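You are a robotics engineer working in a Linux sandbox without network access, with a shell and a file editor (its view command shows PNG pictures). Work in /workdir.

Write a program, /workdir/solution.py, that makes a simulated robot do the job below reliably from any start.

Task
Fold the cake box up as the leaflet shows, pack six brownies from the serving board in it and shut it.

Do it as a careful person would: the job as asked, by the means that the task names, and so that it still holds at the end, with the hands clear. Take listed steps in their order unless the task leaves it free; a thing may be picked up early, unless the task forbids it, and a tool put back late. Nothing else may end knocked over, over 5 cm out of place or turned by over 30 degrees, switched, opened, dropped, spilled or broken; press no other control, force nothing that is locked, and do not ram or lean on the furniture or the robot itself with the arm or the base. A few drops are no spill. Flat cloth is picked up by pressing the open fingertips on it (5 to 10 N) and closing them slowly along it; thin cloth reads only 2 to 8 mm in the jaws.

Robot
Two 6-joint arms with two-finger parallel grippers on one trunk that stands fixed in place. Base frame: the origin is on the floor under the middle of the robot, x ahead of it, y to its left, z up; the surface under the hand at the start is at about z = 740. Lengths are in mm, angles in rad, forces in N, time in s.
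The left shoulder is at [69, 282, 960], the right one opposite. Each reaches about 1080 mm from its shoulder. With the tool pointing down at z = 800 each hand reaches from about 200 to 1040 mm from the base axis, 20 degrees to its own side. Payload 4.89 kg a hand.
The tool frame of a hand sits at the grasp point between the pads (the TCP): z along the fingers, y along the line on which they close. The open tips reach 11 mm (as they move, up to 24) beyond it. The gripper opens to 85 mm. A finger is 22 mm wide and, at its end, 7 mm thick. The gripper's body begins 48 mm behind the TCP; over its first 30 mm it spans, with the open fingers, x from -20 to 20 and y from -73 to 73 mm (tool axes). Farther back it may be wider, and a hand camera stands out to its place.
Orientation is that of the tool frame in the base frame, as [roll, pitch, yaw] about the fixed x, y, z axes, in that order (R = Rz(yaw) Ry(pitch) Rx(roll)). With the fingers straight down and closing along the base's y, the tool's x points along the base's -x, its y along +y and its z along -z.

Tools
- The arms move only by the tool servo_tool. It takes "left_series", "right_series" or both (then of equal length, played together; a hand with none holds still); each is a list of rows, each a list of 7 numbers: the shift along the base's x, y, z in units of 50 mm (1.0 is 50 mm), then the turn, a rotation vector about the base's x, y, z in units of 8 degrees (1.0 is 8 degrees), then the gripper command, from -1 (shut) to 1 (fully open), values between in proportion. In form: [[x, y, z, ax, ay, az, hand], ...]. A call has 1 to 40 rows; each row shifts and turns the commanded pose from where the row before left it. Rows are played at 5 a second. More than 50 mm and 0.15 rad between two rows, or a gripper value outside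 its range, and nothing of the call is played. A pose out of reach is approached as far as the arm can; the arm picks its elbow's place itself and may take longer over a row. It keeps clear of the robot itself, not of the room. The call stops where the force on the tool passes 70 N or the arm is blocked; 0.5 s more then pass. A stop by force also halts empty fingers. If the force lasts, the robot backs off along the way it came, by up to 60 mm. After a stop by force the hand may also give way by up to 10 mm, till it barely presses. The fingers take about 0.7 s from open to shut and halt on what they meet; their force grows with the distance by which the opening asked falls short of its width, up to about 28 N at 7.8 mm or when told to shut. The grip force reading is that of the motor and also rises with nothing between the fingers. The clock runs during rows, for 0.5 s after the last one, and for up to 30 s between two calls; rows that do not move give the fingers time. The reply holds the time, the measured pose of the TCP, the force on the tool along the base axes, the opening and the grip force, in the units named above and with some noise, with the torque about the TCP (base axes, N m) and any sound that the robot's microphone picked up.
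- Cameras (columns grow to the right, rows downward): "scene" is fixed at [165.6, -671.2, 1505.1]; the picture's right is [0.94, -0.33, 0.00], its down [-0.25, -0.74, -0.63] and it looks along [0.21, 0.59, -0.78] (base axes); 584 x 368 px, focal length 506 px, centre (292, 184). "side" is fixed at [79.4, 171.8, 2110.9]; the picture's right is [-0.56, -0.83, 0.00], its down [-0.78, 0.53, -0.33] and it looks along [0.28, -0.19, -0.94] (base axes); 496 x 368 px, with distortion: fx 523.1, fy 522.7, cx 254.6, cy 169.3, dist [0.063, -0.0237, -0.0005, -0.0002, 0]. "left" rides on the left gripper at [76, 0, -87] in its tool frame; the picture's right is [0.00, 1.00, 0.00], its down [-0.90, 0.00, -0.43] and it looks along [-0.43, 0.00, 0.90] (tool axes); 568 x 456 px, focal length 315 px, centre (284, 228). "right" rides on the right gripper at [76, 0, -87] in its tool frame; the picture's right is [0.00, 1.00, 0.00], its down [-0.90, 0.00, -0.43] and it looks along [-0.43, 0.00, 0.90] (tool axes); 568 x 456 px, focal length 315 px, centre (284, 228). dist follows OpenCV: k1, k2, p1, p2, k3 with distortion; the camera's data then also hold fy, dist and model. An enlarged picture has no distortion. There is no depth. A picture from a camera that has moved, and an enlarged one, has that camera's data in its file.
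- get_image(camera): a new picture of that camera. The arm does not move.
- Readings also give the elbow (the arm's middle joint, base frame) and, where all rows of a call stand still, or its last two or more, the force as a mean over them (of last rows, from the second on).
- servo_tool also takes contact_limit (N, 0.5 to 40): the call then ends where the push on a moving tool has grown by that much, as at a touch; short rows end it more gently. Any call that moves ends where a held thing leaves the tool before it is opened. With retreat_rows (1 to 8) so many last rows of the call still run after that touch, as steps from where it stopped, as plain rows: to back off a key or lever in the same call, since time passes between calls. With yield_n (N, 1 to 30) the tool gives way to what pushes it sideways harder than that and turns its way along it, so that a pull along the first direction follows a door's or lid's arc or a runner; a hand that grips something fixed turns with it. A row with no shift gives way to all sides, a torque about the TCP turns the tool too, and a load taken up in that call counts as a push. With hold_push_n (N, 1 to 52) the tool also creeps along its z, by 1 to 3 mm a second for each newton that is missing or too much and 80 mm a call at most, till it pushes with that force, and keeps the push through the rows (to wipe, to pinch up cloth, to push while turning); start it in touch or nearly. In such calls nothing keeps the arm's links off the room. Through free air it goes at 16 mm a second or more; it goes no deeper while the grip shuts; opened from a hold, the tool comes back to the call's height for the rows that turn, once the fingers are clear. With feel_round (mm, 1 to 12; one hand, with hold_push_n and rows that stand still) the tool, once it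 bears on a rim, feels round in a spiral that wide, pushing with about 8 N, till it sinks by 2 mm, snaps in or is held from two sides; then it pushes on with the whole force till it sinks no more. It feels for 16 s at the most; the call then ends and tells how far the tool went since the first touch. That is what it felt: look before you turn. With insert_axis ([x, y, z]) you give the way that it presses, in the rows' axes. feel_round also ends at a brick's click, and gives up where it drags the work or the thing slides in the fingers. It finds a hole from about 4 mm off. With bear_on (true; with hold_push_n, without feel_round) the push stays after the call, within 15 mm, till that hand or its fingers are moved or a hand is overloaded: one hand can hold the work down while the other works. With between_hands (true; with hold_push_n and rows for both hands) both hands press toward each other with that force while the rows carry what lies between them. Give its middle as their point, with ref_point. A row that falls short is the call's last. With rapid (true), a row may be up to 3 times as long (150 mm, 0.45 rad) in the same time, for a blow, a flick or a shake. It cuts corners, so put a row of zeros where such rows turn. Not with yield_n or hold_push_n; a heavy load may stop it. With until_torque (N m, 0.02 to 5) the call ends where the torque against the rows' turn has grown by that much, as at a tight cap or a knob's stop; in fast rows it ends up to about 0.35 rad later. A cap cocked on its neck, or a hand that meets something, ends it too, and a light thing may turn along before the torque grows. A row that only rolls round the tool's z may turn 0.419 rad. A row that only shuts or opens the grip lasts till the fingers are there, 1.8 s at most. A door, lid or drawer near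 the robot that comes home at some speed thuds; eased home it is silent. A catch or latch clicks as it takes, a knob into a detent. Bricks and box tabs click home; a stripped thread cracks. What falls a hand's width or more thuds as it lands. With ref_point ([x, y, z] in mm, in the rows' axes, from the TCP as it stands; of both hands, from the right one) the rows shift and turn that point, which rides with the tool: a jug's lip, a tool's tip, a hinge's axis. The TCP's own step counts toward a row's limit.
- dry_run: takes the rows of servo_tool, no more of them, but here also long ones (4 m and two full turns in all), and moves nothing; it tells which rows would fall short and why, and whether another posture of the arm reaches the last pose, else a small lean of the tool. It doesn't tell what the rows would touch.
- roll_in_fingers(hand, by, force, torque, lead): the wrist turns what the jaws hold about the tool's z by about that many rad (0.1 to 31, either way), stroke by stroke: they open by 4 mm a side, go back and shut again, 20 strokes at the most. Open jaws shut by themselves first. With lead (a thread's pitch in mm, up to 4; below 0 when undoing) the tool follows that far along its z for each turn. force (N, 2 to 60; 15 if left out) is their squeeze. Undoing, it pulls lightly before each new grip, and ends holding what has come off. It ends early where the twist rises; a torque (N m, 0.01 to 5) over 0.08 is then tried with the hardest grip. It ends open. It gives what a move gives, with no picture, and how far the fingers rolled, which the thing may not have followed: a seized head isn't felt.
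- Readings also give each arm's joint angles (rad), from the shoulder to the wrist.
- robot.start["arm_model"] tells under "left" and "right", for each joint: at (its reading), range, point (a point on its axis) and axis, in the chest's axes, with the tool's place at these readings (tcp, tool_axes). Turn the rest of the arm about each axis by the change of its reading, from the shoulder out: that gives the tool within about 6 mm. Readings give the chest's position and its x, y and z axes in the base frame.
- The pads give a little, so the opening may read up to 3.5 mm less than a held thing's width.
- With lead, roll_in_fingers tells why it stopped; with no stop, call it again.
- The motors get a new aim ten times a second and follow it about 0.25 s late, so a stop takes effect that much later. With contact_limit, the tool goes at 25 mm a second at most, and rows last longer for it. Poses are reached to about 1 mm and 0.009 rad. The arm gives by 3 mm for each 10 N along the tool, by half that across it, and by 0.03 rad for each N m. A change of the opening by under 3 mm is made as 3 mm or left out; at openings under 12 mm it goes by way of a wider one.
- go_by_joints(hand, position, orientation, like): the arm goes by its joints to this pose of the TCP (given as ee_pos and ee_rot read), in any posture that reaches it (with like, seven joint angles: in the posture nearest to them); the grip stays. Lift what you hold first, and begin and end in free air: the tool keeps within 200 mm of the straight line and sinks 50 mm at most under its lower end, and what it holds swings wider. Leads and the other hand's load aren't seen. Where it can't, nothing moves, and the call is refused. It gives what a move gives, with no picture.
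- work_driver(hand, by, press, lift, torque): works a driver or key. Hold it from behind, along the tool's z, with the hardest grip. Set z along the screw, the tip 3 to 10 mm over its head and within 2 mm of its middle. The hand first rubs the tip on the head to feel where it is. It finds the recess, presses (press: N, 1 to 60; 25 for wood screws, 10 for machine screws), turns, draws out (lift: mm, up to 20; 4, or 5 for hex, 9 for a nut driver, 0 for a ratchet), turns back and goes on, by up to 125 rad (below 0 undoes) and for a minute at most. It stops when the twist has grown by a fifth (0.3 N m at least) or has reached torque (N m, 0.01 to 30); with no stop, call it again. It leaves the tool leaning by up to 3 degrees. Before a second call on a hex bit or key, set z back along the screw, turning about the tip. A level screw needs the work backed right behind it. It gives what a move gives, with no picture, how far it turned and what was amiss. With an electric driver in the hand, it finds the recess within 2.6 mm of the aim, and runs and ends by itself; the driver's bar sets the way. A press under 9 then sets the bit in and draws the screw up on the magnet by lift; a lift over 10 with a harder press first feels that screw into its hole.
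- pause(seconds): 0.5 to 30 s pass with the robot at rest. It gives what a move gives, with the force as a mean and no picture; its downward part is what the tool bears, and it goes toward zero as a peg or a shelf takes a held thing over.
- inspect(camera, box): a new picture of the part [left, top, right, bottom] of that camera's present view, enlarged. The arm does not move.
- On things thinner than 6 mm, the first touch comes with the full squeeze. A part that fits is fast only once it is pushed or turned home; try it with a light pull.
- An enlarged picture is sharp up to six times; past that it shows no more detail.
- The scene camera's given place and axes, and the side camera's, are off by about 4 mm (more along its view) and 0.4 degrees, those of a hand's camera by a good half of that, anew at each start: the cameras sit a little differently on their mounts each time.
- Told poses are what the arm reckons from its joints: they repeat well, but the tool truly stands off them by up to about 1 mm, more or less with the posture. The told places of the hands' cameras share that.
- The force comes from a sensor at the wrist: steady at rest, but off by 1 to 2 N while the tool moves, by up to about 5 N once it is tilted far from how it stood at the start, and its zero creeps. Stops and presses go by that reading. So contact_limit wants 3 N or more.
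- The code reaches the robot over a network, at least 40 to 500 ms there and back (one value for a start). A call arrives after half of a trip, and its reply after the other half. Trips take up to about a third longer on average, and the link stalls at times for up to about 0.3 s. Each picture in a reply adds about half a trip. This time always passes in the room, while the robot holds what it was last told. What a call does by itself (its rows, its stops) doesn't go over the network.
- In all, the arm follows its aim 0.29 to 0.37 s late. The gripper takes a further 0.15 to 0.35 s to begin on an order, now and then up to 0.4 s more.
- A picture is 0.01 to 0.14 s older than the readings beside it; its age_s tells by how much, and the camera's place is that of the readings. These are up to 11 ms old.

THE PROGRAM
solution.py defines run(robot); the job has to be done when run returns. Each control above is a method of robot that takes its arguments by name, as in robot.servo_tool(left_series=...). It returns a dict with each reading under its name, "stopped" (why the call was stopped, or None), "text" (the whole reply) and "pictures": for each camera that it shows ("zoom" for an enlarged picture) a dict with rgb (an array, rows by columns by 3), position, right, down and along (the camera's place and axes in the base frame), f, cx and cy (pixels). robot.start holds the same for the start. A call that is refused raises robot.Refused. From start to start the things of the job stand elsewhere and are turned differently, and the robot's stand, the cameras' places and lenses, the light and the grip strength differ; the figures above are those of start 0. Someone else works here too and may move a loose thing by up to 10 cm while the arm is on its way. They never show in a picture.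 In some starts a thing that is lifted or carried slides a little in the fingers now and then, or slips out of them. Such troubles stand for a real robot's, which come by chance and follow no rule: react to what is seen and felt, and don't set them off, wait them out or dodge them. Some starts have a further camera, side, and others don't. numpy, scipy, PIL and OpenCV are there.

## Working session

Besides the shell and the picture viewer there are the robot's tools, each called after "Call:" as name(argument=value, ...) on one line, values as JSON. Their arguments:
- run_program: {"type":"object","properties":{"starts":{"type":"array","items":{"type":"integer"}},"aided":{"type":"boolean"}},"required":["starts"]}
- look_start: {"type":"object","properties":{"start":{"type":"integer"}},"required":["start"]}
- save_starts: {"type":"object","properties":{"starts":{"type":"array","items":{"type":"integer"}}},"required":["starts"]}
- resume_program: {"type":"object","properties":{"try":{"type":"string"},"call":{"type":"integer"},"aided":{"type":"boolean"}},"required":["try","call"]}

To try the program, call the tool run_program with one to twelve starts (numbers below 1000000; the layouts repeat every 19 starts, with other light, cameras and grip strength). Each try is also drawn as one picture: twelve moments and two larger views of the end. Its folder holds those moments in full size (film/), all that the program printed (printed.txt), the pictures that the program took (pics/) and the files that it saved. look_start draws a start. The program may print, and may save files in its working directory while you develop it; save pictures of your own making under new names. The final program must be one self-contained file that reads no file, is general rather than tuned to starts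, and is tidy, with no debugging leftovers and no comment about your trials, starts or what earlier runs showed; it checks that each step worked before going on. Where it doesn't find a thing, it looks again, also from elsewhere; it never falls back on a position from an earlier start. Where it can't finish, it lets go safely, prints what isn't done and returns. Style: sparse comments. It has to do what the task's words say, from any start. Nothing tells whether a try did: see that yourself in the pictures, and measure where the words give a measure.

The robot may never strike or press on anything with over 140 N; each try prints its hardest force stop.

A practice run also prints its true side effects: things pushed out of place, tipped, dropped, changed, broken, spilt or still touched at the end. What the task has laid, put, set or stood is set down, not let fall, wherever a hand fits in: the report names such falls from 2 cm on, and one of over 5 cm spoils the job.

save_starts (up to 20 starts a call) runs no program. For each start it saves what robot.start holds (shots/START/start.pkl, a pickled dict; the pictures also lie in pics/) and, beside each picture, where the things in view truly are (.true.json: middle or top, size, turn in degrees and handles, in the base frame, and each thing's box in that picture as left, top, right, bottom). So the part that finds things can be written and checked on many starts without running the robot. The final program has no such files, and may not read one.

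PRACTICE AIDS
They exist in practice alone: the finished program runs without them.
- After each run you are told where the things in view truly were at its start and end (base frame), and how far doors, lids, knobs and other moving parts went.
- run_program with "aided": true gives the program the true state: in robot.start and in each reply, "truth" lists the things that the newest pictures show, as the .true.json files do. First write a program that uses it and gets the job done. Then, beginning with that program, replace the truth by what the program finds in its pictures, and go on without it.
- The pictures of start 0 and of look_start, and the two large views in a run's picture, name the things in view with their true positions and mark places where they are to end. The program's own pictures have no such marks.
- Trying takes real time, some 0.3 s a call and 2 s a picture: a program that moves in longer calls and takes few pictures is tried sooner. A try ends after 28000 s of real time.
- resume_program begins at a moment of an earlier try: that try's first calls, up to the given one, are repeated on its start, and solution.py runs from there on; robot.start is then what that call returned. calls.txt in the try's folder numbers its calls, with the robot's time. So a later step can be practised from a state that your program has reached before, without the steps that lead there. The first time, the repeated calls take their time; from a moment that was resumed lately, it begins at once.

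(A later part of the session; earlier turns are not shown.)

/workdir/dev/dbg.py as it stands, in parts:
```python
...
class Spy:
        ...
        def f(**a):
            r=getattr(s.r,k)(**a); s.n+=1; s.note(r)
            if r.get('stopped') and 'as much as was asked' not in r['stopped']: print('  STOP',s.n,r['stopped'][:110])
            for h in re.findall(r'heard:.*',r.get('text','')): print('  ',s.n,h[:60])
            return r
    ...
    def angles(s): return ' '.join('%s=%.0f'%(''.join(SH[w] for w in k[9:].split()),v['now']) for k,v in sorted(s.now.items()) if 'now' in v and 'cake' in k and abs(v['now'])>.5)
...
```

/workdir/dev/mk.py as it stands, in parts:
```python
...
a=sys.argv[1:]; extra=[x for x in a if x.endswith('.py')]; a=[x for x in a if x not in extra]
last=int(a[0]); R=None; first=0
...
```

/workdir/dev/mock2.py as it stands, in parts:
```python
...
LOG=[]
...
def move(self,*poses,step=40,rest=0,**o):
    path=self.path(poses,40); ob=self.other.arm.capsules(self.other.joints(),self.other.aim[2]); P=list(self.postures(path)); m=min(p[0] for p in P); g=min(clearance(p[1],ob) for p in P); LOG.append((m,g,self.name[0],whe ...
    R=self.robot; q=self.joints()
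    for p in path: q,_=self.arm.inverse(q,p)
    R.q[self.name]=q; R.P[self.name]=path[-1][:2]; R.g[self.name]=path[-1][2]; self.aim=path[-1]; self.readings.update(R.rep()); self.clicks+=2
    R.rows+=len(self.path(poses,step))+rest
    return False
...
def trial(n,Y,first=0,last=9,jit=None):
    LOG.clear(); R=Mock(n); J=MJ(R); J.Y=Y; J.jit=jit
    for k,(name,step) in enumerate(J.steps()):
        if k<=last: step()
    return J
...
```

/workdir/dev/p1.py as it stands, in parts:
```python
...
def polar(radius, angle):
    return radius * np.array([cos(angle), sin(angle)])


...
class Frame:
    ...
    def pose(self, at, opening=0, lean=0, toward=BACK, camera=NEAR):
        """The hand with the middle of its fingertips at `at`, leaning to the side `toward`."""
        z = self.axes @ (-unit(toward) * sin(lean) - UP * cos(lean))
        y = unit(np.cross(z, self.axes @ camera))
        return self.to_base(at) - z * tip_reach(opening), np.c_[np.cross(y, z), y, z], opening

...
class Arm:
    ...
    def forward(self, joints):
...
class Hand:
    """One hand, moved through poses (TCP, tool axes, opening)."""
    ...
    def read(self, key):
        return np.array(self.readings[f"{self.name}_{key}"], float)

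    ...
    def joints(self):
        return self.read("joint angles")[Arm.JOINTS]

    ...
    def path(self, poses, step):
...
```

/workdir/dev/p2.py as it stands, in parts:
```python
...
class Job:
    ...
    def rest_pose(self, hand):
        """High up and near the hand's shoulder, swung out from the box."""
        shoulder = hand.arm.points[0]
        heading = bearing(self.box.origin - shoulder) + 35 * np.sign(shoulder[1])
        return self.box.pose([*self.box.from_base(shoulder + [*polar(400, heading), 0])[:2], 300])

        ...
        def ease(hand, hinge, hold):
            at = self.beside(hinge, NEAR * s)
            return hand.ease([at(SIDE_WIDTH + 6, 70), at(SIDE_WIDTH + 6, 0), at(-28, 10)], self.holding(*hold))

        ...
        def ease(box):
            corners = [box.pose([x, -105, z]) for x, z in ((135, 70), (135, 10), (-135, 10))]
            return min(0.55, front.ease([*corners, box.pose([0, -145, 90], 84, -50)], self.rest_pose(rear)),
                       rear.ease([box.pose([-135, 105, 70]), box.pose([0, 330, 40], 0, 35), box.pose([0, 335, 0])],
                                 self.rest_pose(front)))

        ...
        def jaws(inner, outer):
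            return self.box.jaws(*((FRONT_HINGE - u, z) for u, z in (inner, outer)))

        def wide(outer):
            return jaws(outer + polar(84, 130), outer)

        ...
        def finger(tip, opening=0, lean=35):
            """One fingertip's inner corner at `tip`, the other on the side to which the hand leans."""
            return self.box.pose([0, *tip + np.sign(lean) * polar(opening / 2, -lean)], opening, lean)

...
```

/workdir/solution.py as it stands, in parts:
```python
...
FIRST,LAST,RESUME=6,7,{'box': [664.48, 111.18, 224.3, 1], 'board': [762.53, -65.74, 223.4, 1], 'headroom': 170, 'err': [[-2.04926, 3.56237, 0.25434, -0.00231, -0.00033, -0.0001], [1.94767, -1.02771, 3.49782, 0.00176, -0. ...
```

```bash
cd /workdir/dev; cat p2.py
```

```text
# ---------------------------------------------------------------- the job


class Job:
    """`front` is the hand at the box's front end, `rear` the one at its lid."""

    SPOTS = [(x, y) for y in (-29, 31) for x in (45, 0, -45)]

    def __init__(self, robot):
        self.robot, readings = robot, dict(robot.start)
        self.hands = [Hand(robot, name, readings) for name in ("left", "right")]
        self.hands[0].other, self.hands[1].other = self.hands[::-1]
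        self.front = self.rear = self.box = self.board = None
        self.headroom = 70

    # Looking

    def scene(self):
        return View(self.robot.get_image(camera="scene")["pictures"]["scene"])

    def rest_pose(self, hand):
        """High up and near the hand's shoulder, swung out from the box."""
        shoulder = hand.arm.points[0]
        heading = bearing(self.box.origin - shoulder) + 35 * np.sign(shoulder[1])
        return self.box.pose([*self.box.from_base(shoulder + [*polar(400, heading), 0])[:2], 300])

    def step_aside(self, hand):
        hand.travel(self.rest_pose(hand), self.headroom)

    def look(self, hand, y, x=-5, height=210, turn=0):
        """A view of a place from above, or aslant where the arm is too short for that."""
        toward = unit([*self.box.from_base(hand.arm.points[0])[:2] - (x, y), 0])
        poses = [self.box.pose([x, y, height] + toward * height * sin(lean), 0, lean, toward, [*polar(1, turn), 0])
                 for lean in (0, 8, 16, 24, 32)]
        hand.travel(max(poses, key=lambda pose: hand.ease([pose])), self.headroom)
        return hand.view()

    def locate(self, hand, edges, y):
        """Find the box anew by some of its edges. Returns the view in which it was found."""
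        for x, height in ((-5, 210), (-45, 280), (35, 280)):
            view = self.look(hand, y, x, height)
            frame, _, seen = fit([view], self.box, edges)
            if firmness(edges, seen) < 8:
                frame = search([view, self.scene()], edges, self.box, 130, range(-45, 46, 3))[1]
                frame, _, seen = fit([view], frame, edges)
            if firmness(edges, seen) >= 8:
                self.box = frame
                return view
        raise Stuck("the box is not to be seen")

    def lies_flat(self, view, edges):
        return find_edges(view, self.box, edges, 2)[0].mean() > 0.4

    def survey(self):
        views = [View(self.robot.start["pictures"][camera]) for camera in ("scene", "left", "right")]
        for turn in (0, 40, -40):
            if turn:
                for hand in self.hands:
                    hand.move((hand.aim[0] + UP * 50, rotation(UP * np.radians(turn)) @ hand.aim[1], 0))
                views = [self.scene()] + [hand.view() for hand in self.hands]
            score, blank = search(views, BLANK, Frame(600, 0, 0), 420, range(0, 360, 3))
            brownies = [found.origin for view in views for found in find_brownies(view, lambda _: BOARD_HEIGHT)]
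            if score > 0.3 and brownies:
                break
        else:
            raise Stuck("the blank and the brownies are not to be seen")
        side = -np.sign(blank.from_base(np.median(brownies, 0))[0])
        self.box = Frame(*blank.origin[:2], blank.heading, side)
        self.front, self.rear = self.hands if side > 0 else self.hands[::-1]

        views = []
        for hand in self.hands:
            hand.travel(self.rest_pose(hand), 300)
        for hand, y in ((self.rear, 110), (self.front, 30)):
            self.step_aside(hand.other)
            views += self.calibrate(hand, y)
        self.find_board(views)

    def calibrate(self, hand, y):
        """Find how the hand's camera really sits, from views of the blank with the wrist turned."""
        for _ in range(3):
            views = [self.locate(hand, BLANK, y)]
            views += [self.look(hand, y, turn=turn) for turn in (45, -45)]
            frame, error, _ = fit(views, self.box, BLANK, calibrate=True)
            if all(firmness(BLANK, find_edges(view, frame, BLANK, 2)[0]) >= 8 for view in views):
                self.box, hand.camera_error = frame, error
                return views
        raise Stuck("the views of the blank do not agree")

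    def find_board(self, views):
        """The frame of the row of brownies."""
        places = []
        for extra in (None, (-90, -60), (-90, 80), (-20, 0)):
            if extra:
                views = [self.look(self.front, extra[1], extra[0], 280)]
            for view in views:
                for found in find_brownies(view, lambda _: BOARD_HEIGHT):
                    if all(np.linalg.norm(found.origin - place) > 30 for place in places):
                        places.append(found.origin)
            lines = [Frame(*a[:2], bearing(b - a)) for a in places for b in places if a is not b]
            row = max(([p for p in places if abs(line.from_base(p)[0]) < 15] for line in lines), key=len, default=[])
            if len(row) >= 6:
                break
        if len(row) < 4:
            raise Stuck("the serving board is not to be seen")
        middle = np.mean(row, 0)
        heading = bearing(np.linalg.svd(row - middle)[2][0])
        self.board = Frame(*middle[:2], self.box.heading + wrap(heading - self.box.heading, 180), self.box.side)

    # Holding and bending

    def holding(self, x, y, toward, lean=33, level=CARD):
        """The closed fingers on the card, leaning out of the other hand's way."""
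        return self.box.pose([x, y, level], 0, lean, toward, np.cross(toward, UP) * np.sign(toward[1]))

    def hold(self, hand, pose, force):
        hand.travel(raised(pose, 55))
        if hand.move(raised(pose, 9), step=5, contact_limit=5) or not hand.touch(raised(pose, -6)):
            hand.let_go()
            return False
        hand.press(force)
        return True

    def hold_and_locate(self, hand, edges, x, y, toward, force):
        """Pin the box down, then have the other hand see where it lies."""
        for _ in range(3):
            self.step_aside(hand.other)
            before, held = self.box, self.hold(hand, self.holding(x, y, toward), force)
            self.locate(hand.other, edges, -70 if hand is self.rear else 130)
            if held and np.linalg.norm(self.box.to_base([x, y, 0]) - before.to_base([x, y, 0])) < 12:
                return
            hand.let_go()
        raise Stuck("the box could not be held down")

    def beside(self, hinge, out, camera=NEAR, level=0):
        """Poses by (r, z) that put the narrow side of the closed fingers at r out from a hinge."""
        return lambda r, z: self.box.pose(hinge + out * (r + FINGER) + UP * (z + level), camera=camera)

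    def camera_side(self, hand, *places):
        """The side, front or back, on which the camera suits the arm better when the hand is turned across."""
        return max((BACK, -BACK), key=lambda camera: hand.ease([self.box.pose(p, camera=camera) for p in places]))

    def fold_panel(self, hand, hinge, out, width, tail, camera=NEAR):
        """Raise a flat panel by friction on its edge, then bend it on through the points of `tail`."""
        at = self.beside(hinge, out, camera)
        hand.travel(at(width + 6, 5))
        idle = hand.force()
        on_table = hand.touch(at(width + 6, -5))
        if on_table:
            at = self.beside(hinge, out, camera, hand.tip()[2] - TABLE)
        low = 0.3 if on_table else -5
        # The first stroke slips off, but leaves the edge high enough for the second.
        hand.move(at(width + 6, low), at(width, low), at(width - 10, low - 0.3),
                  *(at(width * cos(a) - 11, width * sin(a)) for a in (6, 12, 18, 24)),
                  at(width + 6, 0.45 * width), at(width + 6, 0.6), step=3.5)
        hand.move(at(width + 1, 0.5), at(width - 7, 0), *self.arc(at, width, range(12, 61, 6)),
                  at(0, 0.68 * width), step=3)
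        risen = (hand.force() - idle) @ self.box.axes @ out > 2
        if risen:
            hand.move(*(at(*point) for point in tail), step=3)
        back = tail[-2::-1] if risen else []
        hand.move(*(at(*point) for point in back), at(10, 0.7 * width), at(25, 0.75 * width), at(25, 70), step=6)
        return risen

    @staticmethod
    def arc(at, width, angles):
        return [at(width * cos(a) - 7 * min(1, (90 - a) / 50), width * (sin(a) - 0.1) - 1.5) for a in angles]

    # The steps

    def fold_side(self, s):
        edges = np.r_[FRONT, SLOTS, LID, BACK_WALL, side_outline(-1)]

        def roles(end):
            """The working hand, the middle of the hinge for it, and the place and lean of the other hand."""
            return (self.rear if end > 0 else self.front, NEAR * SIDE_HINGE * s + BACK * 15 * end,
                    (-42 * s, -30 * end, -BACK * 0.9 * end - NEAR * 0.3 * s))

        def ease(hand, hinge, hold):
            at = self.beside(hinge, NEAR * s)
            return hand.ease([at(SIDE_WIDTH + 6, 70), at(SIDE_WIDTH + 6, 0), at(-28, 10)], self.holding(*hold))

        hand, hinge, hold = max(map(roles, (-1, 1)), key=lambda plan: ease(*plan))
        self.hold_and_locate(hand.other, edges, *hold, 50)
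        for _ in range(3):
            risen = self.fold_panel(hand, hinge, NEAR * s, SIDE_WIDTH,
                                    [(-10, 27), (-21, 26), (-27, 19), (-28, 13), (-28, 6)])
            view = self.locate(hand, edges, -70 if hand is self.front else 130)
            if risen and not self.lies_flat(view, side_outline(s)):
                hand.other.let_go()
                return
        raise Stuck("a side did not come up")

    def work_place(self):
        """A place beside the board, with room for a finger between, where both arms work at ease."""
        front, rear = self.front, self.rear

        def ease(box):
            corners = [box.pose([x, -105, z]) for x, z in ((135, 70), (135, 10), (-135, 10))]
            return min(0.55, front.ease([*corners, box.pose([0, -145, 90], 84, -50)], self.rest_pose(rear)),
                       rear.ease([box.pose([-135, 105, 70]), box.pose([0, 330, 40], 0, 35), box.pose([0, 335, 0])],
                                 self.rest_pose(front)))

        reach = (-10, -190) if self.box.side > 0 else (0, -50)
        return max((self.board.shifted(BOARD_WIDTH / 2 + 36 + SIDE_HINGE + SIDE_WIDTH, y)
                    for y in np.linspace(*reach, 10)), key=ease)

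    def slide_blank(self):
        """Take the blank by its raised side and draw it to the work place."""
        goal, grip = self.work_place(), [SIDE_HINGE, 0, 16]
        edges = np.r_[FRONT, SLOTS, LID, side_outline(-1)]
        hand, camera = max(((hand, camera) for hand in self.hands for camera in (-BACK, BACK)), key=lambda plan: plan[0].ease(
            [frame.pose(grip, camera=plan[1]) for frame in (self.box, goal)], self.rest_pose(plan[0].other)))
        self.step_aside(hand.other)
        for _ in range(4):
            self.locate(hand, edges, 30)
            turn, shift = wrap(goal.heading - self.box.heading), goal.origin - self.box.origin
            if abs(turn) < 2 and np.linalg.norm(shift) < 6:
                return
            frames = [self.box]
            for k in np.linspace(0, 1, 9):
                frame = Frame(*(self.box.origin + k * shift)[:2], self.box.heading + k * turn, goal.side)
                gap = self.board.from_base(frame.to_base(BLANK[:, :3]))[:, 0].min() - BOARD_WIDTH / 2
                origin = frame.origin + self.board.axes[:, 0] * max(0, 15 - gap)
                frames.append(Frame(*origin[:2], frame.heading, goal.side))
            hand.travel(self.box.pose([SIDE_HINGE + 3, 0, 60], 40, camera=camera))
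            if not hand.move(self.box.pose(np.add(grip, NEAR * 3), 40, camera=camera), step=5, contact_limit=5):
                hand.move(self.box.pose(grip, camera=camera), step=1, rest=4)
                hand.move(*(frame.pose(grip, camera=camera) for frame in frames), step=8, rest=2)
                hand.move(hand.offset(0, 24), rest=3)
                self.box = goal
            hand.move(hand.offset(UP * 50), step=15)
        raise Stuck("the blank could not be drawn clear of the board")

    def fold_sides(self):
        self.fold_side(1)
        self.slide_blank()
        self.fold_side(-1)

    def fold_ear(self, hand, s, end):
        """Sweep a finger round the ear's hinge, from outside the wall to well inside it."""
        way = [(135, 92), (125, 104)]
        for a in (*range(-10, 160, 20), 160):
            along, across = np.array([-sin(a), cos(a)]), np.array([cos(a), sin(a)])
            way.append(EAR_HINGE + 28 * along + (1.5 + np.abs(across) @ [FINGER, 8]) * across)
        back = [point for point in way[::-1] if point[1] < EAR_HINGE + 16][:5]

        def at(point, z=12):
            return self.box.pose([s * point[0], end * point[1], z])

        hand.travel(at(way[0]))
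        hand.move(*map(at, way), step=6)
        hand.move(*map(at, back), at(back[-1], 70), step=10)

    def fold_ears(self):
        self.hold_and_locate(self.front, np.r_[LID, BACK_WALL], 0, -45, -BACK, 25)
        for s in (-1, 1):
            self.fold_ear(self.rear, s, 1)
        self.front.let_go()
        self.hold_and_locate(self.rear, np.r_[FRONT, SLOTS], 0, 50, BACK, 40)
        for s in (1, -1):
            self.fold_ear(self.front, s, -1)
            at = self.beside(NEAR * SIDE_HINGE * s - BACK * 50, NEAR * s)
            self.front.travel(at(24, 27))
            self.front.move(at(-2, 27), at(15, 27), at(15, 70), step=6)

    def roll_front(self):
        """Crease the front's three hinges, then squeeze the inner wall down till its tabs click in."""
        hand = self.front
        self.locate(hand, np.r_[FRONT, FRONT_WALL, SLOTS], -70)
        camera = self.camera_side(hand, [0, -190, 0], [0, -110, 20])
        at = self.beside(BACK * FRONT_HINGE, -BACK, camera)
        hand.travel(at(90, 5))
        if not hand.touch(at(90, -5)):
            raise Stuck("there is no table in front of the box")
        at = self.beside(BACK * FRONT_HINGE, -BACK, camera, hand.tip()[2] - TABLE)
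        hand.move(at(90, 0.3), at(76, 0), *(at(*polar(76 - 0.15 * a, a)) for a in range(5, 41, 5)),
                  at(92, 48), at(90, 1), step=4)
        hand.move(*(at(*point) for point in ((78, 3), (70, 13), (58, 22), (40, 28), (25, 27), (14, 22))), step=4)
        hand.move(at(25, 27), at(58, 27), at(58, 0.3), step=8)
        hand.move(*(at(40.5 * cos(a) - 7 * min(1, (90 - a) / 50), 40.5 * sin(a) - 1.5 - a / 15)
                    for a in (0, 12, 24, 36, 48, 60, 75)), step=4)
        hand.move(at(50, 34), at(90, 90), step=8)

        def jaws(inner, outer):
            return self.box.jaws(*((FRONT_HINGE - u, z) for u, z in (inner, outer)))

        def wide(outer):
            return jaws(outer + polar(84, 130), outer)

        hand.clicks = 0
        hand.move(wide((85, 60)), rest=3)
        hand.move(wide((45, 16)), wide((22, 22)), wide((3, 26)), step=5)
        for inner, outer in (((-21, 61), (3, 26)), ((-27, 50), (3, 24)), ((-31, 40), (3, 22)), ((-31, 30), (2, 18)),
                             ((-28, 21), (1, 14)), ((-23, 12), (1, 10)), ((-18, 7), (1, 7)), ((-10, 6), (1, 6)),
                             ((-4, 6), (-3, 6))):
            hand.move(jaws(inner, outer), step=3, rest=3)
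        hand.move(jaws((-18.5, 6), (11.5, 6)), rest=3)
        hand.move(hand.offset(UP * 84), step=15)
        if hand.clicks < 2:
            raise Stuck("the tabs did not click into their slots")
        self.rear.let_go()

    def fold_back_wall(self):
        """Hold the back wall down and tip the tray up against it."""
        hand = self.front
        self.step_aside(hand)
        self.locate(self.rear, np.r_[LID, BACK_WALL], 180)
        if not self.hold(self.rear, self.holding(0, 110, BACK), 30):
            raise Stuck("the back wall could not be held down")

        def place(angle, gap=-4):
            y, z = (BACK_HINGE, 1.5) + polar(174.6 + gap, 180 - angle) + polar(24, 90 - angle)
            return [0, y - FINGER, z]

        camera = self.camera_side(hand, *map(place, (0, 45, 90)))

        def at(*where):
            return self.box.pose(place(*where), camera=camera)

        hand.travel(at(0, 12))
        idle = hand.force()
        hand.move(*map(at, range(0, 91, 5)), step=8)
        bent = np.linalg.norm(hand.force() - idle) > 2
        hand.move(*map(at, range(80, 39, -10)), at(40, 25), step=8)
        hand.move(self.box.pose([0, -60, 220], camera=camera))
        self.rear.let_go(step=2)
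        self.rear.move(self.rear.offset(UP * 10), step=2)
        self.rear.move(self.rear.offset(self.box.axes @ [0, 60, 120]), step=15)
        self.headroom = 170
        if not bent:
            raise Stuck("the back wall was not folded")

    def fold_lid(self):
        """Press the lid back on the table, which tips the tray up, and fold its wings and flap."""
        front, rear = self.front, self.rear

        def on_lid(angle):
            return self.box.pose([0, *(BACK_HINGE, 7) + polar(78, angle)], 0, 33, -BACK)

        self.step_aside(rear)
        front.move(self.box.pose([0, 100, 160], 0, 33, -BACK), on_lid(50))
        front.move(*map(on_lid, (35, 25, 15, 5)), step=5)
        if not front.touch(front.offset(UP * -17)):
            raise Stuck("the lid could not be held down")
        front.press(50)
        wing = [(-8, 21), (-17, 20), (-23, 15), (-26, 9), (-28, 2)]
        panels = [(wing_outline(s), NEAR * WING_HINGE * s + BACK * 220, NEAR * s, WING_WIDTH, wing) for s in (-1, 1)]
        panels.append((FLAP, BACK * FLAP_HINGE, BACK, FLAP_WIDTH, [(-1, 20)]))
        self.locate(rear, LID, 290)
        for edges, hinge, out, width, tail in panels:
            camera = self.camera_side(rear, hinge + out * 50, hinge) if edges is FLAP else NEAR
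            if not any(self.fold_panel(rear, hinge, out, width, tail, camera) for _ in range(3)):
                raise Stuck("a wing or the flap did not come up")
        self.step_aside(rear)
        front.let_go(step=4)
        front.move(*map(on_lid, (25, 35, 45)), self.box.pose([0, 60, 160], 0, 33, -BACK), step=6)

    def floor(self, point):
        """The level of what lies under a point."""
        if (np.abs(self.box.from_base(point)[:2]) < SIDE_HINGE).all():
            return CARD
        on_board = (np.abs(self.board.from_base(point)[:2]) < (BOARD_WIDTH / 2, BOARD_LENGTH / 2)).all()
        return BOARD_HEIGHT if on_board else 0

    def pack_one(self, brownie, spot):
        def at(place, z, opening, lean):
            """The hand square to a brownie's place, with the fingers closing about along the box."""
            heading = self.box.heading + wrap(place.heading - self.box.heading, 90)
            return Frame(*place.origin[:2], heading, self.box.side).pose(
                [-5 * sin(lean), 0, z + FINGER * sin(lean)], opening, lean, NEAR)

        def ease(hand, lean):
            poses = [at(brownie, 90, 52, lean), at(brownie, 10, 52, lean), at(goal, 70, 46, lean)]
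            return hand.ease(poses, self.rest_pose(hand.other)) - lean / 100

        goal = self.box.shifted(*spot)
        hand, lean = max(((hand, lean) for hand in (self.front, self.rear) for lean in (0, 16)), key=lambda plan: ease(*plan))
        self.step_aside(hand.other)
        over = at(brownie, 90, 52, lean)
        inward = unit((hand.arm.points[0] - over[0]) * (1, 1, 0))
        hand.travel((over[0] + inward * 80 + UP * 80, *over[1:]), self.headroom)
        hand.move(over, rest=2)
        seen = [b for b in find_brownies(hand.view(), self.floor) if np.linalg.norm(b.origin - brownie.origin) < 30]
        if not seen:
            return hand
        brownie, level = seen[0], self.floor(seen[0].origin)
        hand.move(at(brownie, level + 35, 52, lean))
        if hand.move(at(brownie, level + 5, 52, lean), step=5, contact_limit=4):
            hand.move(hand.offset(UP * 40))
            return hand
        hand.move(at(brownie, level + 5, 34.5, lean), rest=5)
        x, y, _ = self.box.from_base(brownie.origin)
        way = [brownie] + ([self.box.shifted(np.sign(x) * 140, spot[1])] if y > 60 else []) + [goal]
        hand.move(*(at(place, 53, 34.5, lean) for place in way), step=20)
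        hand.move(at(goal, CARD + 5.3, 34.5, lean), step=5, rest=2)
        hand.move(hand.offset(0, 46), rest=3)
        hand.move(hand.offset(UP * 60), step=20)
        return hand

    def loose_brownies(self, view):
        """The brownies in a view that are neither on a spot in the box nor among other people's things."""
        def loose(place):
            x, y, _ = self.board.from_base(place)
            gaps = np.linalg.norm(self.box.from_base(place)[:2] - np.array(self.SPOTS), axis=1)
            return abs(y) < BOARD_LENGTH / 2 + 110 and x > -130 and gaps.min() > 9

        return [brownie for brownie in find_brownies(view, self.floor) if loose(brownie.origin)]

    def seek_brownies(self):
        middle = self.box.from_base(self.board.origin)[1]
        for x, y in ((-135, middle), (-135, middle - 150), (-135, middle + 150), (30, -150), (130, 50), (30, 200)):
            hand = max((self.front, self.rear),
                       key=lambda hand: hand.ease([self.box.pose([x, y, 170])], self.rest_pose(hand.other)))
            self.step_aside(hand.other)
            found = self.loose_brownies(self.look(hand, y, x))
            if found:
                return found
        raise Stuck("no more brownies are to be seen")

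    def pack(self):
        hand, waiting = self.front, []
        for _ in range(14):
            view = self.locate(hand, RIM, 0)
            free = [spot for spot in self.SPOTS if not self.filled(view, spot)]
            if not free:
                return
            strays = [brownie for brownie in self.loose_brownies(view) if self.floor(brownie.origin) == CARD]
            waiting = waiting or strays or self.seek_brownies()
            waiting.sort(key=lambda brownie: self.box.from_base(brownie.origin)[1])
            hand = self.pack_one(strays[0] if strays else waiting.pop(0), free[0])
        raise Stuck("not all brownies could be packed")

    def filled(self, view, spot):
        top = np.dstack([*np.mgrid[-12:13:3, -12:13:3], np.full((9, 9), CARD + BROWNIE_HEIGHT)]) + [*spot, 0]
        return view.sample(view.brownie_map().astype(np.float32), self.box.to_base(top)).mean() > 0.5

    def shut(self):
        front, rear = self.front, self.rear
        back_hinge, lid_hinge = np.array([BACK_HINGE, 1.5]), np.array([BACK_HINGE, 1.5 + WALL])

        def on_lid(angle, along, off):
            return lid_hinge + polar(along, angle) + polar(off, angle - 90)

        def finger(tip, opening=0, lean=35):
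            """One fingertip's inner corner at `tip`, the other on the side to which the hand leans."""
            return self.box.pose([0, *tip + np.sign(lean) * polar(opening / 2, -lean)], opening, lean)

        def on_corner(gap, flap, squeeze=0, off=0):
            """One finger on the lid, which stands `gap` open, the other on the flap, bent by `flap`."""
            hinge = on_lid(180 - gap, LID_LENGTH, off)
            return self.box.jaws(on_lid(180 - gap, LID_LENGTH - 30, off + 1.5),
                                 hinge + polar(18, 180 - gap + flap) + polar(1.5 - squeeze, 90 - gap + flap))

        self.step_aside(rear)
        if not self.hold(front, self.holding(0, -77, -BACK, 42, 46), 25):
            raise Stuck("the box could not be held by its front wall")
        rear.move(finger((350, 140)), finger((330, 40)))
        rear.move(*(finger(back_hinge + polar(185, a) + (8 * a / 90, 0)) for a in range(10, 91, 4)), step=12)
        rear.move(*(finger(on_lid(a, 190 - a / 2, 8)) for a in range(94, 123, 4)), step=8)
        rear.move(*(finger(on_lid(a, along, off), opening) for a, along, off, opening in (
            (128, 120, 7, 20), (134, 105, 6, 45), (140, 88, 4, 70), (146, 72, 3, 82), (149, 60, 2, 82))), step=5)
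        front.move(*(front.offset(self.box.axes @ shift) for shift in ((0, 0, 30), (0, -30, 38), (0, -60, 86))), step=8)
        front.move(front.aim, rest=2)
        front.aim = (*front.measured(), 0)
        # The rear hand's second finger now stands behind the back wall and keeps the box in place.
        rear.move(self.box.jaws(on_lid(156, 60, 1.5), (95, 25)), self.box.jaws(on_lid(158, 60, 1.5), (87, 25)), step=3)
        front.move(on_corner(22, 35, 0, 50), on_corner(22, 35, 0, 10), rest=2)
        front.move(on_corner(21, 35), on_corner(20, 50), step=3)
        for pose in ((19, 75, 2), (18, 103, 5), (13, 103, 5), (9, 103, 5)):
            front.move(on_corner(*pose), step=2, rest=2)
        front.move(finger(on_lid(171, 133, 1.5), 60, -5), step=3, rest=2)
        front.move(finger(on_lid(180, 133, -0.5), 60, -5), step=2, rest=2)
        front.move(front.offset(UP * 42), step=4)
        rear.move(self.box.jaws(on_lid(158, 60, 1.5), (100, 25)), step=6)
        rear.move(rear.offset(UP * 80), step=6)
        self.step_aside(rear)
        self.step_aside(front)

    def steps(self):
        return [("finding the things", self.survey), ("the sides", self.fold_sides), ("the ears", self.fold_ears),
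                ("the front wall", self.roll_front), ("the back wall", self.fold_back_wall),
                ("the lid's wings and flap", self.fold_lid), ("packing", self.pack), ("shutting", self.shut)]
```

```bash
cd /workdir/dev; cat dbg.py; echo -----; cat mk.py; echo -----; cat ld.py; echo ----; cat m3.py; echo ----; cat m4.py; echo ---; cat mock2.py; echo ---; cat x_tr.py x_roll.py x_shut.py
```

```text
# ---- harness
np.set_printoptions(precision=1,suppress=True,linewidth=220)
SH={'left':'L','right':'R','side':'s','front':'f','back':'b','ear':'e','wall':'w','top':'top','inner':'in','lid':'lid','wing':'wg','flap':'flap'}
class Spy:
    def __init__(s,robot,n): s.r=robot; s.n=n; s.start=dict(robot.start); s.Refused=robot.Refused; s.T={}; s.now={}; s.br=[]; s.note(robot.start); s.maxf=0
    def note(s,r):
        t=r.get('truth')
        if t:
            s.now={o['name']:o for o in t}; s.T.update(s.now); s.br=[o for o in t if o['name']=='brownie']
        s.last=r
    def __getattr__(s,k):
        def f(**a):
            r=getattr(s.r,k)(**a); s.n+=1; s.note(r)
            if r.get('stopped') and 'as much as was asked' not in r['stopped']: print('  STOP',s.n,r['stopped'][:110])
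            for h in re.findall(r'heard:.*',r.get('text','')): print('  ',s.n,h[:60])
            return r
        return f
    def angles(s): return ' '.join('%s=%.0f'%(''.join(SH[w] for w in k[9:].split()),v['now']) for k,v in sorted(s.now.items()) if 'now' in v and 'cake' in k and abs(v['now'])>.5)
    def err(s,F):
        b=s.T.get('cake box')
        if not b: return ''
        c=np.array([*b['centre'][:2],740.]); d=F.from_base(c)[:2]+[0,86.6*(cos(b['tilt'])-1)]
        return '%s %.1f'%(d,wrap(b['yaw']+90-F.heading))
def after(cls,name,fn):
    old=getattr(cls,name)
    def new(self,*a,**k):
        r=old(self,*a,**k); fn(self,r,*a); return r
    setattr(cls,name,new)
after(Job,'locate',lambda j,r,h,e,y:print('  loc',j.robot.n,h.name[0],j.robot.err(j.box),'f%.0f'%firmness(e,find_edges(r,j.box,e,2)[0]),j.robot.angles()))
after(Job,'calibrate',lambda j,r,h,y:print('  cal',h.name[0],h.camera_error[:3],np.degrees(h.camera_error[3:])*10,j.robot.err(j.box)))
after(Job,'fold_panel',lambda j,r,*a:print('  panel',j.robot.n,r,j.robot.angles()))
after(Job,'fold_ear',lambda j,r,*a:print('  ear',j.robot.n,j.robot.angles()))
def fr(F): return (round(float(F.origin[0]),2),round(float(F.origin[1]),2),round(float(F.heading),2),int(F.side))
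def state(j): return dict(box=fr(j.box),board=fr(j.board),headroom=j.headroom,err=[np.round(h.camera_error,5).tolist() for h in j.hands],aim=[[np.round(h.aim[0],2).tolist(),np.round(Rotation.from_matrix(h.aim[1]).as_rotvec(),5).tolist(),round(float(h.aim[2]),1)] for h in j.hands])
def run(robot):
    import traceback,json
    spy=Spy(robot,RESUME['call'] if RESUME else 0)
    if RESUME: spy.start.update(spy.pause(seconds=0.5)); spy.start['arm_model']=RESUME['arm']
    j=Job(spy)
    if RESUME:
        j.box,j.board,j.headroom=Frame(*RESUME['box']),Frame(*RESUME['board']),RESUME['headroom']
        j.front,j.rear=j.hands if j.box.side>0 else j.hands[::-1]
        for h,e,a in zip(j.hands,RESUME['err'],RESUME['aim']): h.camera_error=np.array(e); h.aim=(np.array(a[0]),rotation(a[1]),a[2])
    S={}
    try:
        for k,(name,step) in enumerate(j.steps()):
            if FIRST<=k<=LAST:
                step(); print('DONE',k,name,'call',spy.n,spy.angles()); S[k+1]=dict(state(j),call=spy.n,arm=spy.start['arm_model'])
    except Exception as e:
        print('FAIL',repr(e),'call',spy.n,[(f.name,f.lineno) for f in traceback.extract_tb(e.__traceback__) if f.name not in('new','run')])
    json.dump(S,open('state.json','w'))
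-----
"""mk.py last [run first] [extra.py]: build solution.py with harness"""
import sys,json,glob
a=sys.argv[1:]; extra=[x for x in a if x.endswith('.py')]; a=[x for x in a if x not in extra]
last=int(a[0]); R=None; first=0
if len(a)>1:
    d=glob.glob('/workdir/runs/%03d_*'%int(a[1]))[0]; first=int(a[2]); R=json.load(open(glob.glob(d+'/**/state.json',recursive=True)[0]))[a[2]]; print(d.split('/')[-1],'call',R['call'])
src=''.join(open('/workdir/dev/'+f).read() for f in ['p1.py','p2.py','dbg.py']+extra)+'\nFIRST,LAST,RESUME=%r,%r,%r\n'%(first,last,R)
compile(src,'s','exec'); open('/workdir/solution.py','w').write(src)
-----
import sys,json,glob; sys.path.insert(0,'/workdir/dev')
from p1 import *
from PIL import Image
np.set_printoptions(precision=1,suppress=True,linewidth=200)
def load(run,n,err=np.zeros(6)):
    f=glob.glob('/workdir/runs/%03d_*/pics/%03d_*.png'%(run,n))[0]; j=json.load(open(f[:-3]+'json')); j=j.get('camera',j) if isinstance(j.get('camera'),dict) else j
    p={k:np.array(v) if isinstance(v,list) else v for k,v in j.items()}; p['rgb']=np.array(Image.open(f).convert('RGB')); return View(p,err)
def draw(v,F,E,reach=3):
    im=cv2.resize(np.array(v.picture['rgb']),None,fx=1.3,fy=1.3); found,px=find_edges(v,F,E,reach)
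    for p,f in zip(v.pixels(F.to_base(E[:,:3])),found): cv2.circle(im,tuple(((p+.5)*1.3).astype(int)),1,(0,255,0) if f else (255,0,0),-1)
    return im
def save(ims,cols=2):
    ims=ims+[ims[0]*0]*(-len(ims)%cols); cv2.imwrite('/tmp/m.png',np.vstack([np.hstack(ims[i:i+cols]) for i in range(0,len(ims),cols)])[:,:,::-1])
----
from mock2 import *
import mock2
for n in eval(sys.argv[1]):
    for Y in eval(sys.argv[2]):
        J=trial(n,Y); best={}
        for m,g,h,w in LOG:
            if m<0.25 or g<7:
                k=w.split('/')[0].split(':')[0][:9]+':'+w.split('/')[-1]+h; o=best.get(k,(9,999)); best[k]=(min(o[0],m),min(o[1],g))
        print(n,'Y%.0f'%J.board.from_base(J.box.origin)[1],'; '.join('%s%s%s'%(k,' m%.2f'%v[0] if v[0]<.25 else '',' g%.0f'%v[1] if v[1]<7 else '') for k,v in sorted(best.items(),key=lambda kv:min(kv[1][0],kv[1][1]/100))[:4]),flush=True)
----
from mock2 import *
trial(int(sys.argv[1]),0)
k=0
for m,g,h,w in LOG:
    if m<float(sys.argv[2]) and k<8: print('%.2f %.0f'%(m,g),h,w); k+=1
---
"""kinematic mock: python mock2.py starts Ys"""
import sys,pickle,traceback,numpy as np
exec(open('/workdir/dev/p1.py').read()+open('/workdir/dev/p2.py').read())
sys.path.insert(0,'/workdir/dev'); from top import truth
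A=np.array
class Mock:
    class Refused(Exception): pass
    def __init__(s,n):
        s.start=pickle.load(open(f'/workdir/shots/{n}/start.pkl','rb')); s.T=truth(n); s.rows=0; s.calls=0
        s.arm={h:Arm(s.start['arm_model'][h],s.start['chest position']) for h in ('left','right')}
        s.q={h:A(s.start[h+'_joint angles'])[Arm.JOINTS] for h in s.arm}; s.g={h:85 for h in s.arm}
        s.P={h:(A(s.start[h+'_ee_pos']),Rotation.from_euler('xyz',s.start[h+'_ee_rot']).as_matrix()) for h in s.arm}; s.k=0
    def rep(s):
        r={'stopped':None,'text':'heard: click, click'}; s.calls+=1
        for h in s.arm:
            r[h+'_ee_pos']=s.P[h][0]; r[h+'_ee_rot']=Rotation.from_matrix(s.P[h][1]).as_euler('xyz'); r[h+'_gripper_width']=s.g[h]; r[h+'_grasp_force']=0
            r[h+'_joint angles']=np.insert(s.q[h],2,0); r[h+'_mean force']=[0,0,0]
        return r
    def servo_tool(s,**k):
        for h in s.arm:
            for r in k.get(h+'_series',[]):
                assert np.linalg.norm(r[:3])<=1.0001 and np.linalg.norm(r[3:6])*8<8.6
                s.P[h]=(s.P[h][0]+A(r[:3])*50,Rotation.from_rotvec(np.radians(8)*A(r[3:6])).as_matrix()@s.P[h][1]); s.g[h]=(r[6]+1)*42.5
                s.q[h],e=s.arm[h].inverse(s.q[h],s.P[h]); s.rows+=1
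            if 'hold_push_n' in k and h+'_series' in k: s.deep=h
        return s.rep()
    def pause(s,**k): return s.rep()
LOG=[]
def where():
    return '/'.join('%s:%d'%(f.name,f.lineno-OFF) for f in traceback.extract_stack() if f.filename=='<string>' and f.name not in('move','travel','<module>','<genexpr>'))
OFF=open('/workdir/dev/p1.py').read().count('\n')
_move=Hand.move
def move(self,*poses,step=40,rest=0,**o):
    path=self.path(poses,40); ob=self.other.arm.capsules(self.other.joints(),self.other.aim[2]); P=list(self.postures(path)); m=min(p[0] for p in P); g=min(clearance(p[1],ob) for p in P); LOG.append((m,g,self.name[0],where()))
    R=self.robot; q=self.joints()
    for p in path: q,_=self.arm.inverse(q,p)
    R.q[self.name]=q; R.P[self.name]=path[-1][:2]; R.g[self.name]=path[-1][2]; self.aim=path[-1]; self.readings.update(R.rep()); self.clicks+=2
    R.rows+=len(self.path(poses,step))+rest
    return False
Hand.move=move
def touch(self,pose): self.move(raised(pose,5)); return True
Hand.touch=touch
Hand.force=lambda s:np.zeros(3)
Hand.view=lambda s:None
class MJ(Job):
    def survey(s):
        b=s.robot.T['cake box']; s.br=[Frame(*o['centre'][:2],o['yaw']) for o in s.robot.T.values() if o['name']=='brownie']
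        blank=Frame(*b['centre'][:2],b['yaw']+90); row=A([f.origin for f in s.br])
        side=-np.sign(blank.from_base(row.mean(0))[0]); s.box=Frame(*blank.origin[:2],blank.heading,side)
        s.front,s.rear=s.hands if side>0 else s.hands[::-1]
        middle=row.mean(0); heading=bearing(np.linalg.svd(row-middle)[2][0])
        s.board=Frame(*middle[:2],s.box.heading+wrap(heading-s.box.heading,180),side)
        if getattr(s,'jit',None) is not None: s.box=s.box.shifted(*s.jit)
        s.mock_calibrate()
    def mock_calibrate(s):
        for hand in s.hands: hand.travel(s.rest_pose(hand),300)
        for hand,y in ((s.rear,110),(s.front,30)):
            s.step_aside(hand.other)
            for t in (0,45,-45): s.look(hand,y,turn=t)
    def locate(s,hand,edges,y): return s.look(hand,y)
    def lies_flat(s,*a): return False
    def fold_panel(s,*a,**k):
        f=[np.zeros(3),s.box.axes@a[2]*5]; Hand.force=lambda h:f.pop(0); r=Job.fold_panel(s,*a,**k); return r
    def fold_back_wall(s):
        f=[np.zeros(3),UP*5]; Hand.force=lambda h:f.pop(0); Job.fold_back_wall(s)
    def pack(s):
        global find_brownies
        hand=s.front; s.locate(hand,RIM,0); s.loose_brownies=lambda v:[1]; s.seek_brownies()
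        for b,spot in zip(sorted(s.br,key=lambda b:s.box.from_base(b.origin)[1]),s.SPOTS):
            find_brownies=lambda *a:[b]; hand=s.pack_one(b,spot); s.locate(hand,RIM,0)
def trial(n,Y,first=0,last=9,jit=None):
    LOG.clear(); R=Mock(n); J=MJ(R); J.Y=Y; J.jit=jit
    for k,(name,step) in enumerate(J.steps()):
        if k<=last: step()
    return J
if __name__=='__main__':
    for n in eval(sys.argv[1]):
        for Y in eval(sys.argv[2]):
            J=trial(n,Y); a=min(LOG,key=lambda l:l[0]); b=min(LOG,key=lambda l:l[1])
            print(n,Y,'side %d hd %.0f'%(J.box.side,J.box.heading),'m %.2f %s %s'%(a[0],*a[2:]),'| g %.0f %s %s'%b[1:],J.robot.rows,J.robot.calls,flush=True)
---

def _tr(h,r,*a):
    import sys
    f=sys._getframe(2)
    if f.f_code.co_name in TRACE:
        j=f.f_locals['self']; q=j.box.from_base(h.tip()); F=h.read('contact_force')@j.box.axes
        print('   ',h.robot.n,h.name[0],q,'w%.0f g%.0f'%(h.read('gripper_width'),h.read('grasp_force')),np.round(F),h.robot.angles())
after(Hand,'move',_tr)
TRACE=['roll_front']
TRACE=['shut']
```

```bash
cd /workdir; ls runs | tail -8; ls runs/046*/ runs/046*/film runs/046*/pics; cat runs/046*/printed.txt | tail -40
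```

```text
039_start4
040_start4
041_start4
042_start4
043_start0
044_start2
045_start2
046_start2
runs/046_start2/:
calls.txt
film
film.png
pics
printed.txt
solution.py
state.json

runs/046_start2/film:
00_335s.png
01_352s.png
02_395s.png
03_419s.png
04_445s.png
05_472s.png
06_525s.png
07_555s.png
08_585s.png
09_616s.png
10_686s.png
11_718s.png

runs/046_start2/pics:
220_left.json
220_left.png
224_left.json
224_left.png
228_left.json
228_left.png
237_left.json
237_left.png
242_left.json
242_left.png
251_left.json
251_left.png
255_left.json
255_left.png
265_left.json
265_left.png
269_left.json
269_left.png
279_left.json
279_left.png
283_left.json
283_left.png
292_left.json
292_left.png
297_left.json
297_left.png
306_left.json
306_left.png
  loc 177 l [-1.4  0.4] 0.7 f30 fw=89 inw=99 Lbe=81 Lfe=90 Ls=88 Rfe=90 Rs=88 wtop=80
  loc 193 l [-1.3  0.3] 0.7 f32 fw=89 inw=99 Lbe=81 Lfe=90 Ls=88 Rfe=90 Rs=88 wtop=80
  loc 206 l [-1.3  0.4] 0.6 f32 fw=89 inw=99 Lbe=81 Lfe=90 Ls=88 Rfe=90 Rs=88 wtop=80
  loc 219 l [-1.4  0.4] 0.6 f33 fw=89 inw=99 Lbe=81 Lfe=90 Ls=88 Rfe=90 Rs=88 wtop=80
  loc 232 l [-1.3  0.4] 0.7 f32 fw=89 inw=99 Lbe=81 Lfe=90 Ls=88 Rfe=90 Rs=88 wtop=80
  loc 245 l [-1.2  0.4] 0.7 f32 fw=89 inw=99 Lbe=81 Lfe=90 Ls=88 Rfe=90 Rs=88 wtop=80
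  loc 258 l [-0.9 -0.1] 0.7 f33 fw=89 inw=99 Lbe=81 Lfe=90 Ls=88 Rfe=90 Rs=88 wtop=80
DONE 6 packing call 258 fw=89 inw=99 Lbe=81 Lfe=90 Ls=88 Rfe=90 Rs=88 wtop=80
    264 r [  1.7 329.3  40. ] w0 g27 [-1. -1.  1.] fw=89 inw=90 Lfe=90 Ls=89 lidflap=46 Rfe=90 Rs=89 wtop=89
    266 r [  1.5  94.1 186.1] w0 g28 [-1.  0.  1.] fw=89 inw=88 Lfe=90 lid=7 lidflap=46 Rfe=90 Rlidwg=90 wtop=91
    267 r [  1.3  23.3 153.1] w0 g28 [-1.  0.  1.] fw=89 inw=88 Lfe=90 lid=30 lidflap=46 Rfe=90 Rlidwg=90 wtop=91
    268 r [ 1.  68.5 49. ] w82 g1 [-1. -1.  3.] bw=91 fw=89 inw=88 Lfe=90 lid=58 lidflap=46 Rbe=90 wtop=91
    269 l [  -2.4 -136.9  119.4] w0 g25 [-2.  2.  1.] bw=91 Lbe=90 Llidwg=90 lid=58 lidflap=46 Rbe=90 Rlidwg=90 Rs=89
    270 l [  -2.4 -136.9  119.5] w0 g24 [-2.  2.  1.] bw=91 Lbe=90 Llidwg=90 lid=58 lidflap=46 Rbe=90 Rlidwg=90 Rs=89
    271 r [ 0.8 57.7 44.4] w68 g0 [-1.  1.  1.] bw=91 Lbe=90 Llidwg=90 lid=66 lidflap=46 Rbe=90 Rlidwg=90 Rs=89
    272 l [  0.5 -55.6 105. ] w47 g0 [ 1. -1. -0.] bw=91 Lbe=90 Llidwg=90 lid=66 lidflap=46 Rbe=90 Rlidwg=90 wtop=91
    273 l [ -0.4 -60.3  88. ] w47 g1 [ 1. -1.  0.] bw=89 fw=89 inw=88 Lbe=89 lid=71 lidflap=47 Rbe=89 wtop=91
    274 l [ -0.1 -58.2  81.8] w38 g2 [-0. -2.  2.] bw=85 fw=89 inw=88 Lbe=89 lid=78 lidflap=63 Rbe=89 wtop=91
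    275 l [ -0.3 -54.3  79. ] w30 g4 [-1. -6.  2.] bw=85 fw=89 inw=88 Lbe=89 lid=78 lidflap=98 Rbe=89 wtop=91
    276 l [  0.5 -57.3  65.7] w30 g2 [-2. -4.  2.] bw=85 fw=89 inw=88 Lbe=89 lid=83 lidflap=99 Rbe=89 wtop=91
    277 l [ -0.1 -58.7  55.7] w30 g2 [-1. -4.  2.] bw=86 fw=89 inw=88 Lbe=89 lid=86 lidflap=100 Rbe=89 wtop=91
    278 l [  0.1 -73.6  59.9] w60 g0 [-1. -0. -0.] bw=86 fw=89 inw=88 Lbe=89 lid=87 lidflap=88 Rbe=89 wtop=91
    279 l [  0.5 -75.1  37.1] w60 g0 [-0.  0.  3.] bw=87 fw=89 inw=88 lid=94 lidflap=85 Rbe=89 Rfe=90 wtop=91
    280 l [  0.5 -75.3  78.6] w60 g0 [-1. -0. -0.] bw=87 fw=89 inw=88 Lbe=89 lid=94 lidflap=85 Rbe=89 wtop=91
    281 r [ 1.  64.3 43.9] w80 g0 [-1. -1. -0.] bw=87 fw=89 inw=88 Lbe=89 lid=94 lidflap=85 Rbe=89 wtop=91
    282 r [  0.8  64.1 123.4] w80 g0 [-1. -1. -1.] bw=87 fw=89 inw=88 Lfe=90 lid=94 lidflap=85 Rfe=90 wtop=91
DONE 7 shutting call 284 
```

View /workdir/start0/pics/000_scene.png

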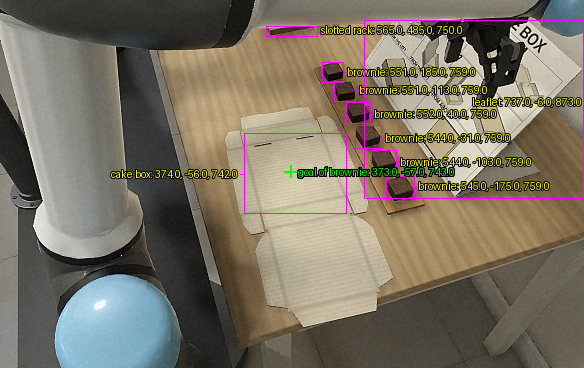

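```bash
cd /workdir/dev; python - <<'E'
s=open('p2.py').read()
s=s.replace("rear.move(finger((350, 140)), finger((330, 40)))","rear.move(finger((312, 150)), finger((312, 40)))")
s=s.replace("(-26, 9), (-28, 2)]","(-26, 9), (-28, -1)]")
s=s.replace("""rear.ease([box.pose([-135, 105, 70]), box.pose([0, 330, 40], 0, 35), box.pose([0, 335, 0])],
                                 self.rest_pose(front)))""","""rear.ease([box.pose([-135, 105, 70]), box.pose([0, 335, 0]),
                                  *(box.pose([0, 312, z], 0, 35) for z in (40, 150))], self.rest_pose(front)))""")
open('p2.py','w').write(s)
E
(python m3.py "range(0,10)" "[0]" > /tmp/a.txt &  python m3.py "range(10,19)" "[0]" > /tmp/b.txt; wait); cat /tmp/a.txt /tmp/b.txt
```

```text
0 Y-50 fold_lid:fold_panel:148r m0.17; shut:shut:461r m0.12; shut:shut:460r m0.12; roll_fron:roll_front:295l m0.17
1 Y-0 
2 Y-30 shut:shut:460r m0.22
3 Y-110 shut:shut:460r m0.23
4 Y-10 
5 Y-50 
6 Y-10 fold_lid:fold_panel:155r m0.25; fold_lid:fold_panel:150r m0.25
7 Y0 
8 Y-70 roll_fron:roll_front:294l m0.23
9 Y-170 shut:shut:460r m0.23
10 Y-0 
11 Y-10 
12 Y-150 
13 Y-10 roll_fron:roll_front:294l m0.02; shut:shut:465l m0.19; shut:shut:466l m0.19; roll_fron:roll_front:295l m0.22
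14 Y-170 shut:shut:460r m0.23
15 Y-90 
16 Y-28 fold_back:fold_back_wall:325r m0.23; shut:shut:460l m0.22
17 Y-110 
18 Y-10 
```

```bash
cd /workdir/dev; cat > /tmp/q.py <<'E'
import sys; sys.path.insert(0,'/workdir/dev')
from mock2 import *
import mock2
old=Hand.move
def mv(self,*p,**k):
    r=old(self,*p,**k)
    if LOG[-1][0]<0.2:
        q=self.joints(); tcp,tool,pts,ax=self.arm.forward(q)
        print(LOG[-1], q.round(2), np.linalg.norm((pts[4]-pts[0])[:2]), self.arm.limits.T.round(2).tolist())
    return r
Hand.move=mv
J=trial(13,0)
print(J.box.origin,J.box.heading)
E
python /tmp/q.py; sed -n 290,296p p2.py
```

```text
(np.float64(0.022182594436654934), np.float64(147.28711759816719), 'l', 'roll_front:294') [-0.15  1.3   0.31  0.87  1.05 -1.07] 812.0812205189396 [[-2.97, -1.66, 0.28, -1.15, -2.97, -3.05], [2.97, 1.95, 2.86, 4.76, 2.97, 3.05]]
(np.float64(0.19190901548928818), np.float64(94.57671633366392), 'l', 'shut:465') [-0.13  1.13  0.48  1.02  1.11 -0.99] 788.2394381704714 [[-2.97, -1.66, 0.28, -1.15, -2.97, -3.05], [2.97, 1.95, 2.86, 4.76, 2.97, 3.05]]
(np.float64(0.19190901548928818), np.float64(162.91811099278536), 'l', 'shut:466') [-0.13  1.13  0.48  1.02  1.11 -0.99] 788.2394381704714 [[-2.97, -1.66, 0.28, -1.15, -2.97, -3.05], [2.97, 1.95, 2.86, 4.76, 2.97, 3.05]]
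[723.54169665 160.92036705 740.        ] 229.02595702159698
        def wide(outer):
            return jaws(outer + polar(84, 130), outer)

        hand.clicks = 0
        hand.move(wide((85, 60)), rest=3)
        hand.move(wide((45, 16)), wide((22, 22)), wide((3, 26)), step=5)
        for inner, outer in (((-21, 61), (3, 26)), ((-27, 50), (3, 24)), ((-31, 40), (3, 22)), ((-31, 30), (2, 18)),
```

```bash
cd /workdir/dev; python - <<'E'
s=open('p2.py').read()
s=s.replace("""        def wide(outer):
            return jaws(outer + polar(84, 130), outer)
""","""        def wide(outer, slant=130):
            return jaws(outer + polar(84, slant), outer)
""").replace("hand.move(wide((85, 60)), rest=3)","hand.move(wide((85, 60), 145), rest=3)")
s=s.replace("box.pose([0, -145, 90], 84, -50)]","box.pose([0, -105, 48], 84, -50)]")
open('p2.py','w').write(s)
s=open('dbg.py').read()
s=s.replace("np.set_printoptions(precision=1,suppress=True,linewidth=220)","""np.set_printoptions(precision=1,suppress=True,linewidth=220)
import builtins
LOGF=open('log.txt','w')
def print(*a):
    builtins.print(*a,file=LOGF,flush=True)
    if VERBOSE or str(a[0])[:4] in('FAIL','LAST'): builtins.print(*a)
VERBOSE=False""")
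s=s.replace("step(); print('DONE',k,name,'call',spy.n,spy.angles());","step(); print('LAST' if k==LAST else 'DONE',k,name,'call',spy.n,'t%.0f'%spy.last['time'],spy.angles());")
s=s.replace("'call',spy.n,[(f.name","'call',spy.n,spy.angles(),[(f.name")
open('dbg.py','w').write(s)
s=open('x_tr.py').read()+"VERBOSE=True\n"; open('x_tr.py','w').write(s)
E
python m3.py "[13,0,16]" "[0]"; python mk.py 7
```

```text
13 Y-10 shut:shut:465l m0.19; shut:shut:466l m0.19; pack_one:pack_one:385l m0.23
0 Y-50 fold_lid:fold_panel:148r m0.17; shut:shut:461r m0.12; shut:shut:460r m0.12; roll_fron:roll_front:295l m0.17
16 Y-28 fold_back:fold_back_wall:325r m0.23; shut:shut:460l m0.22
```

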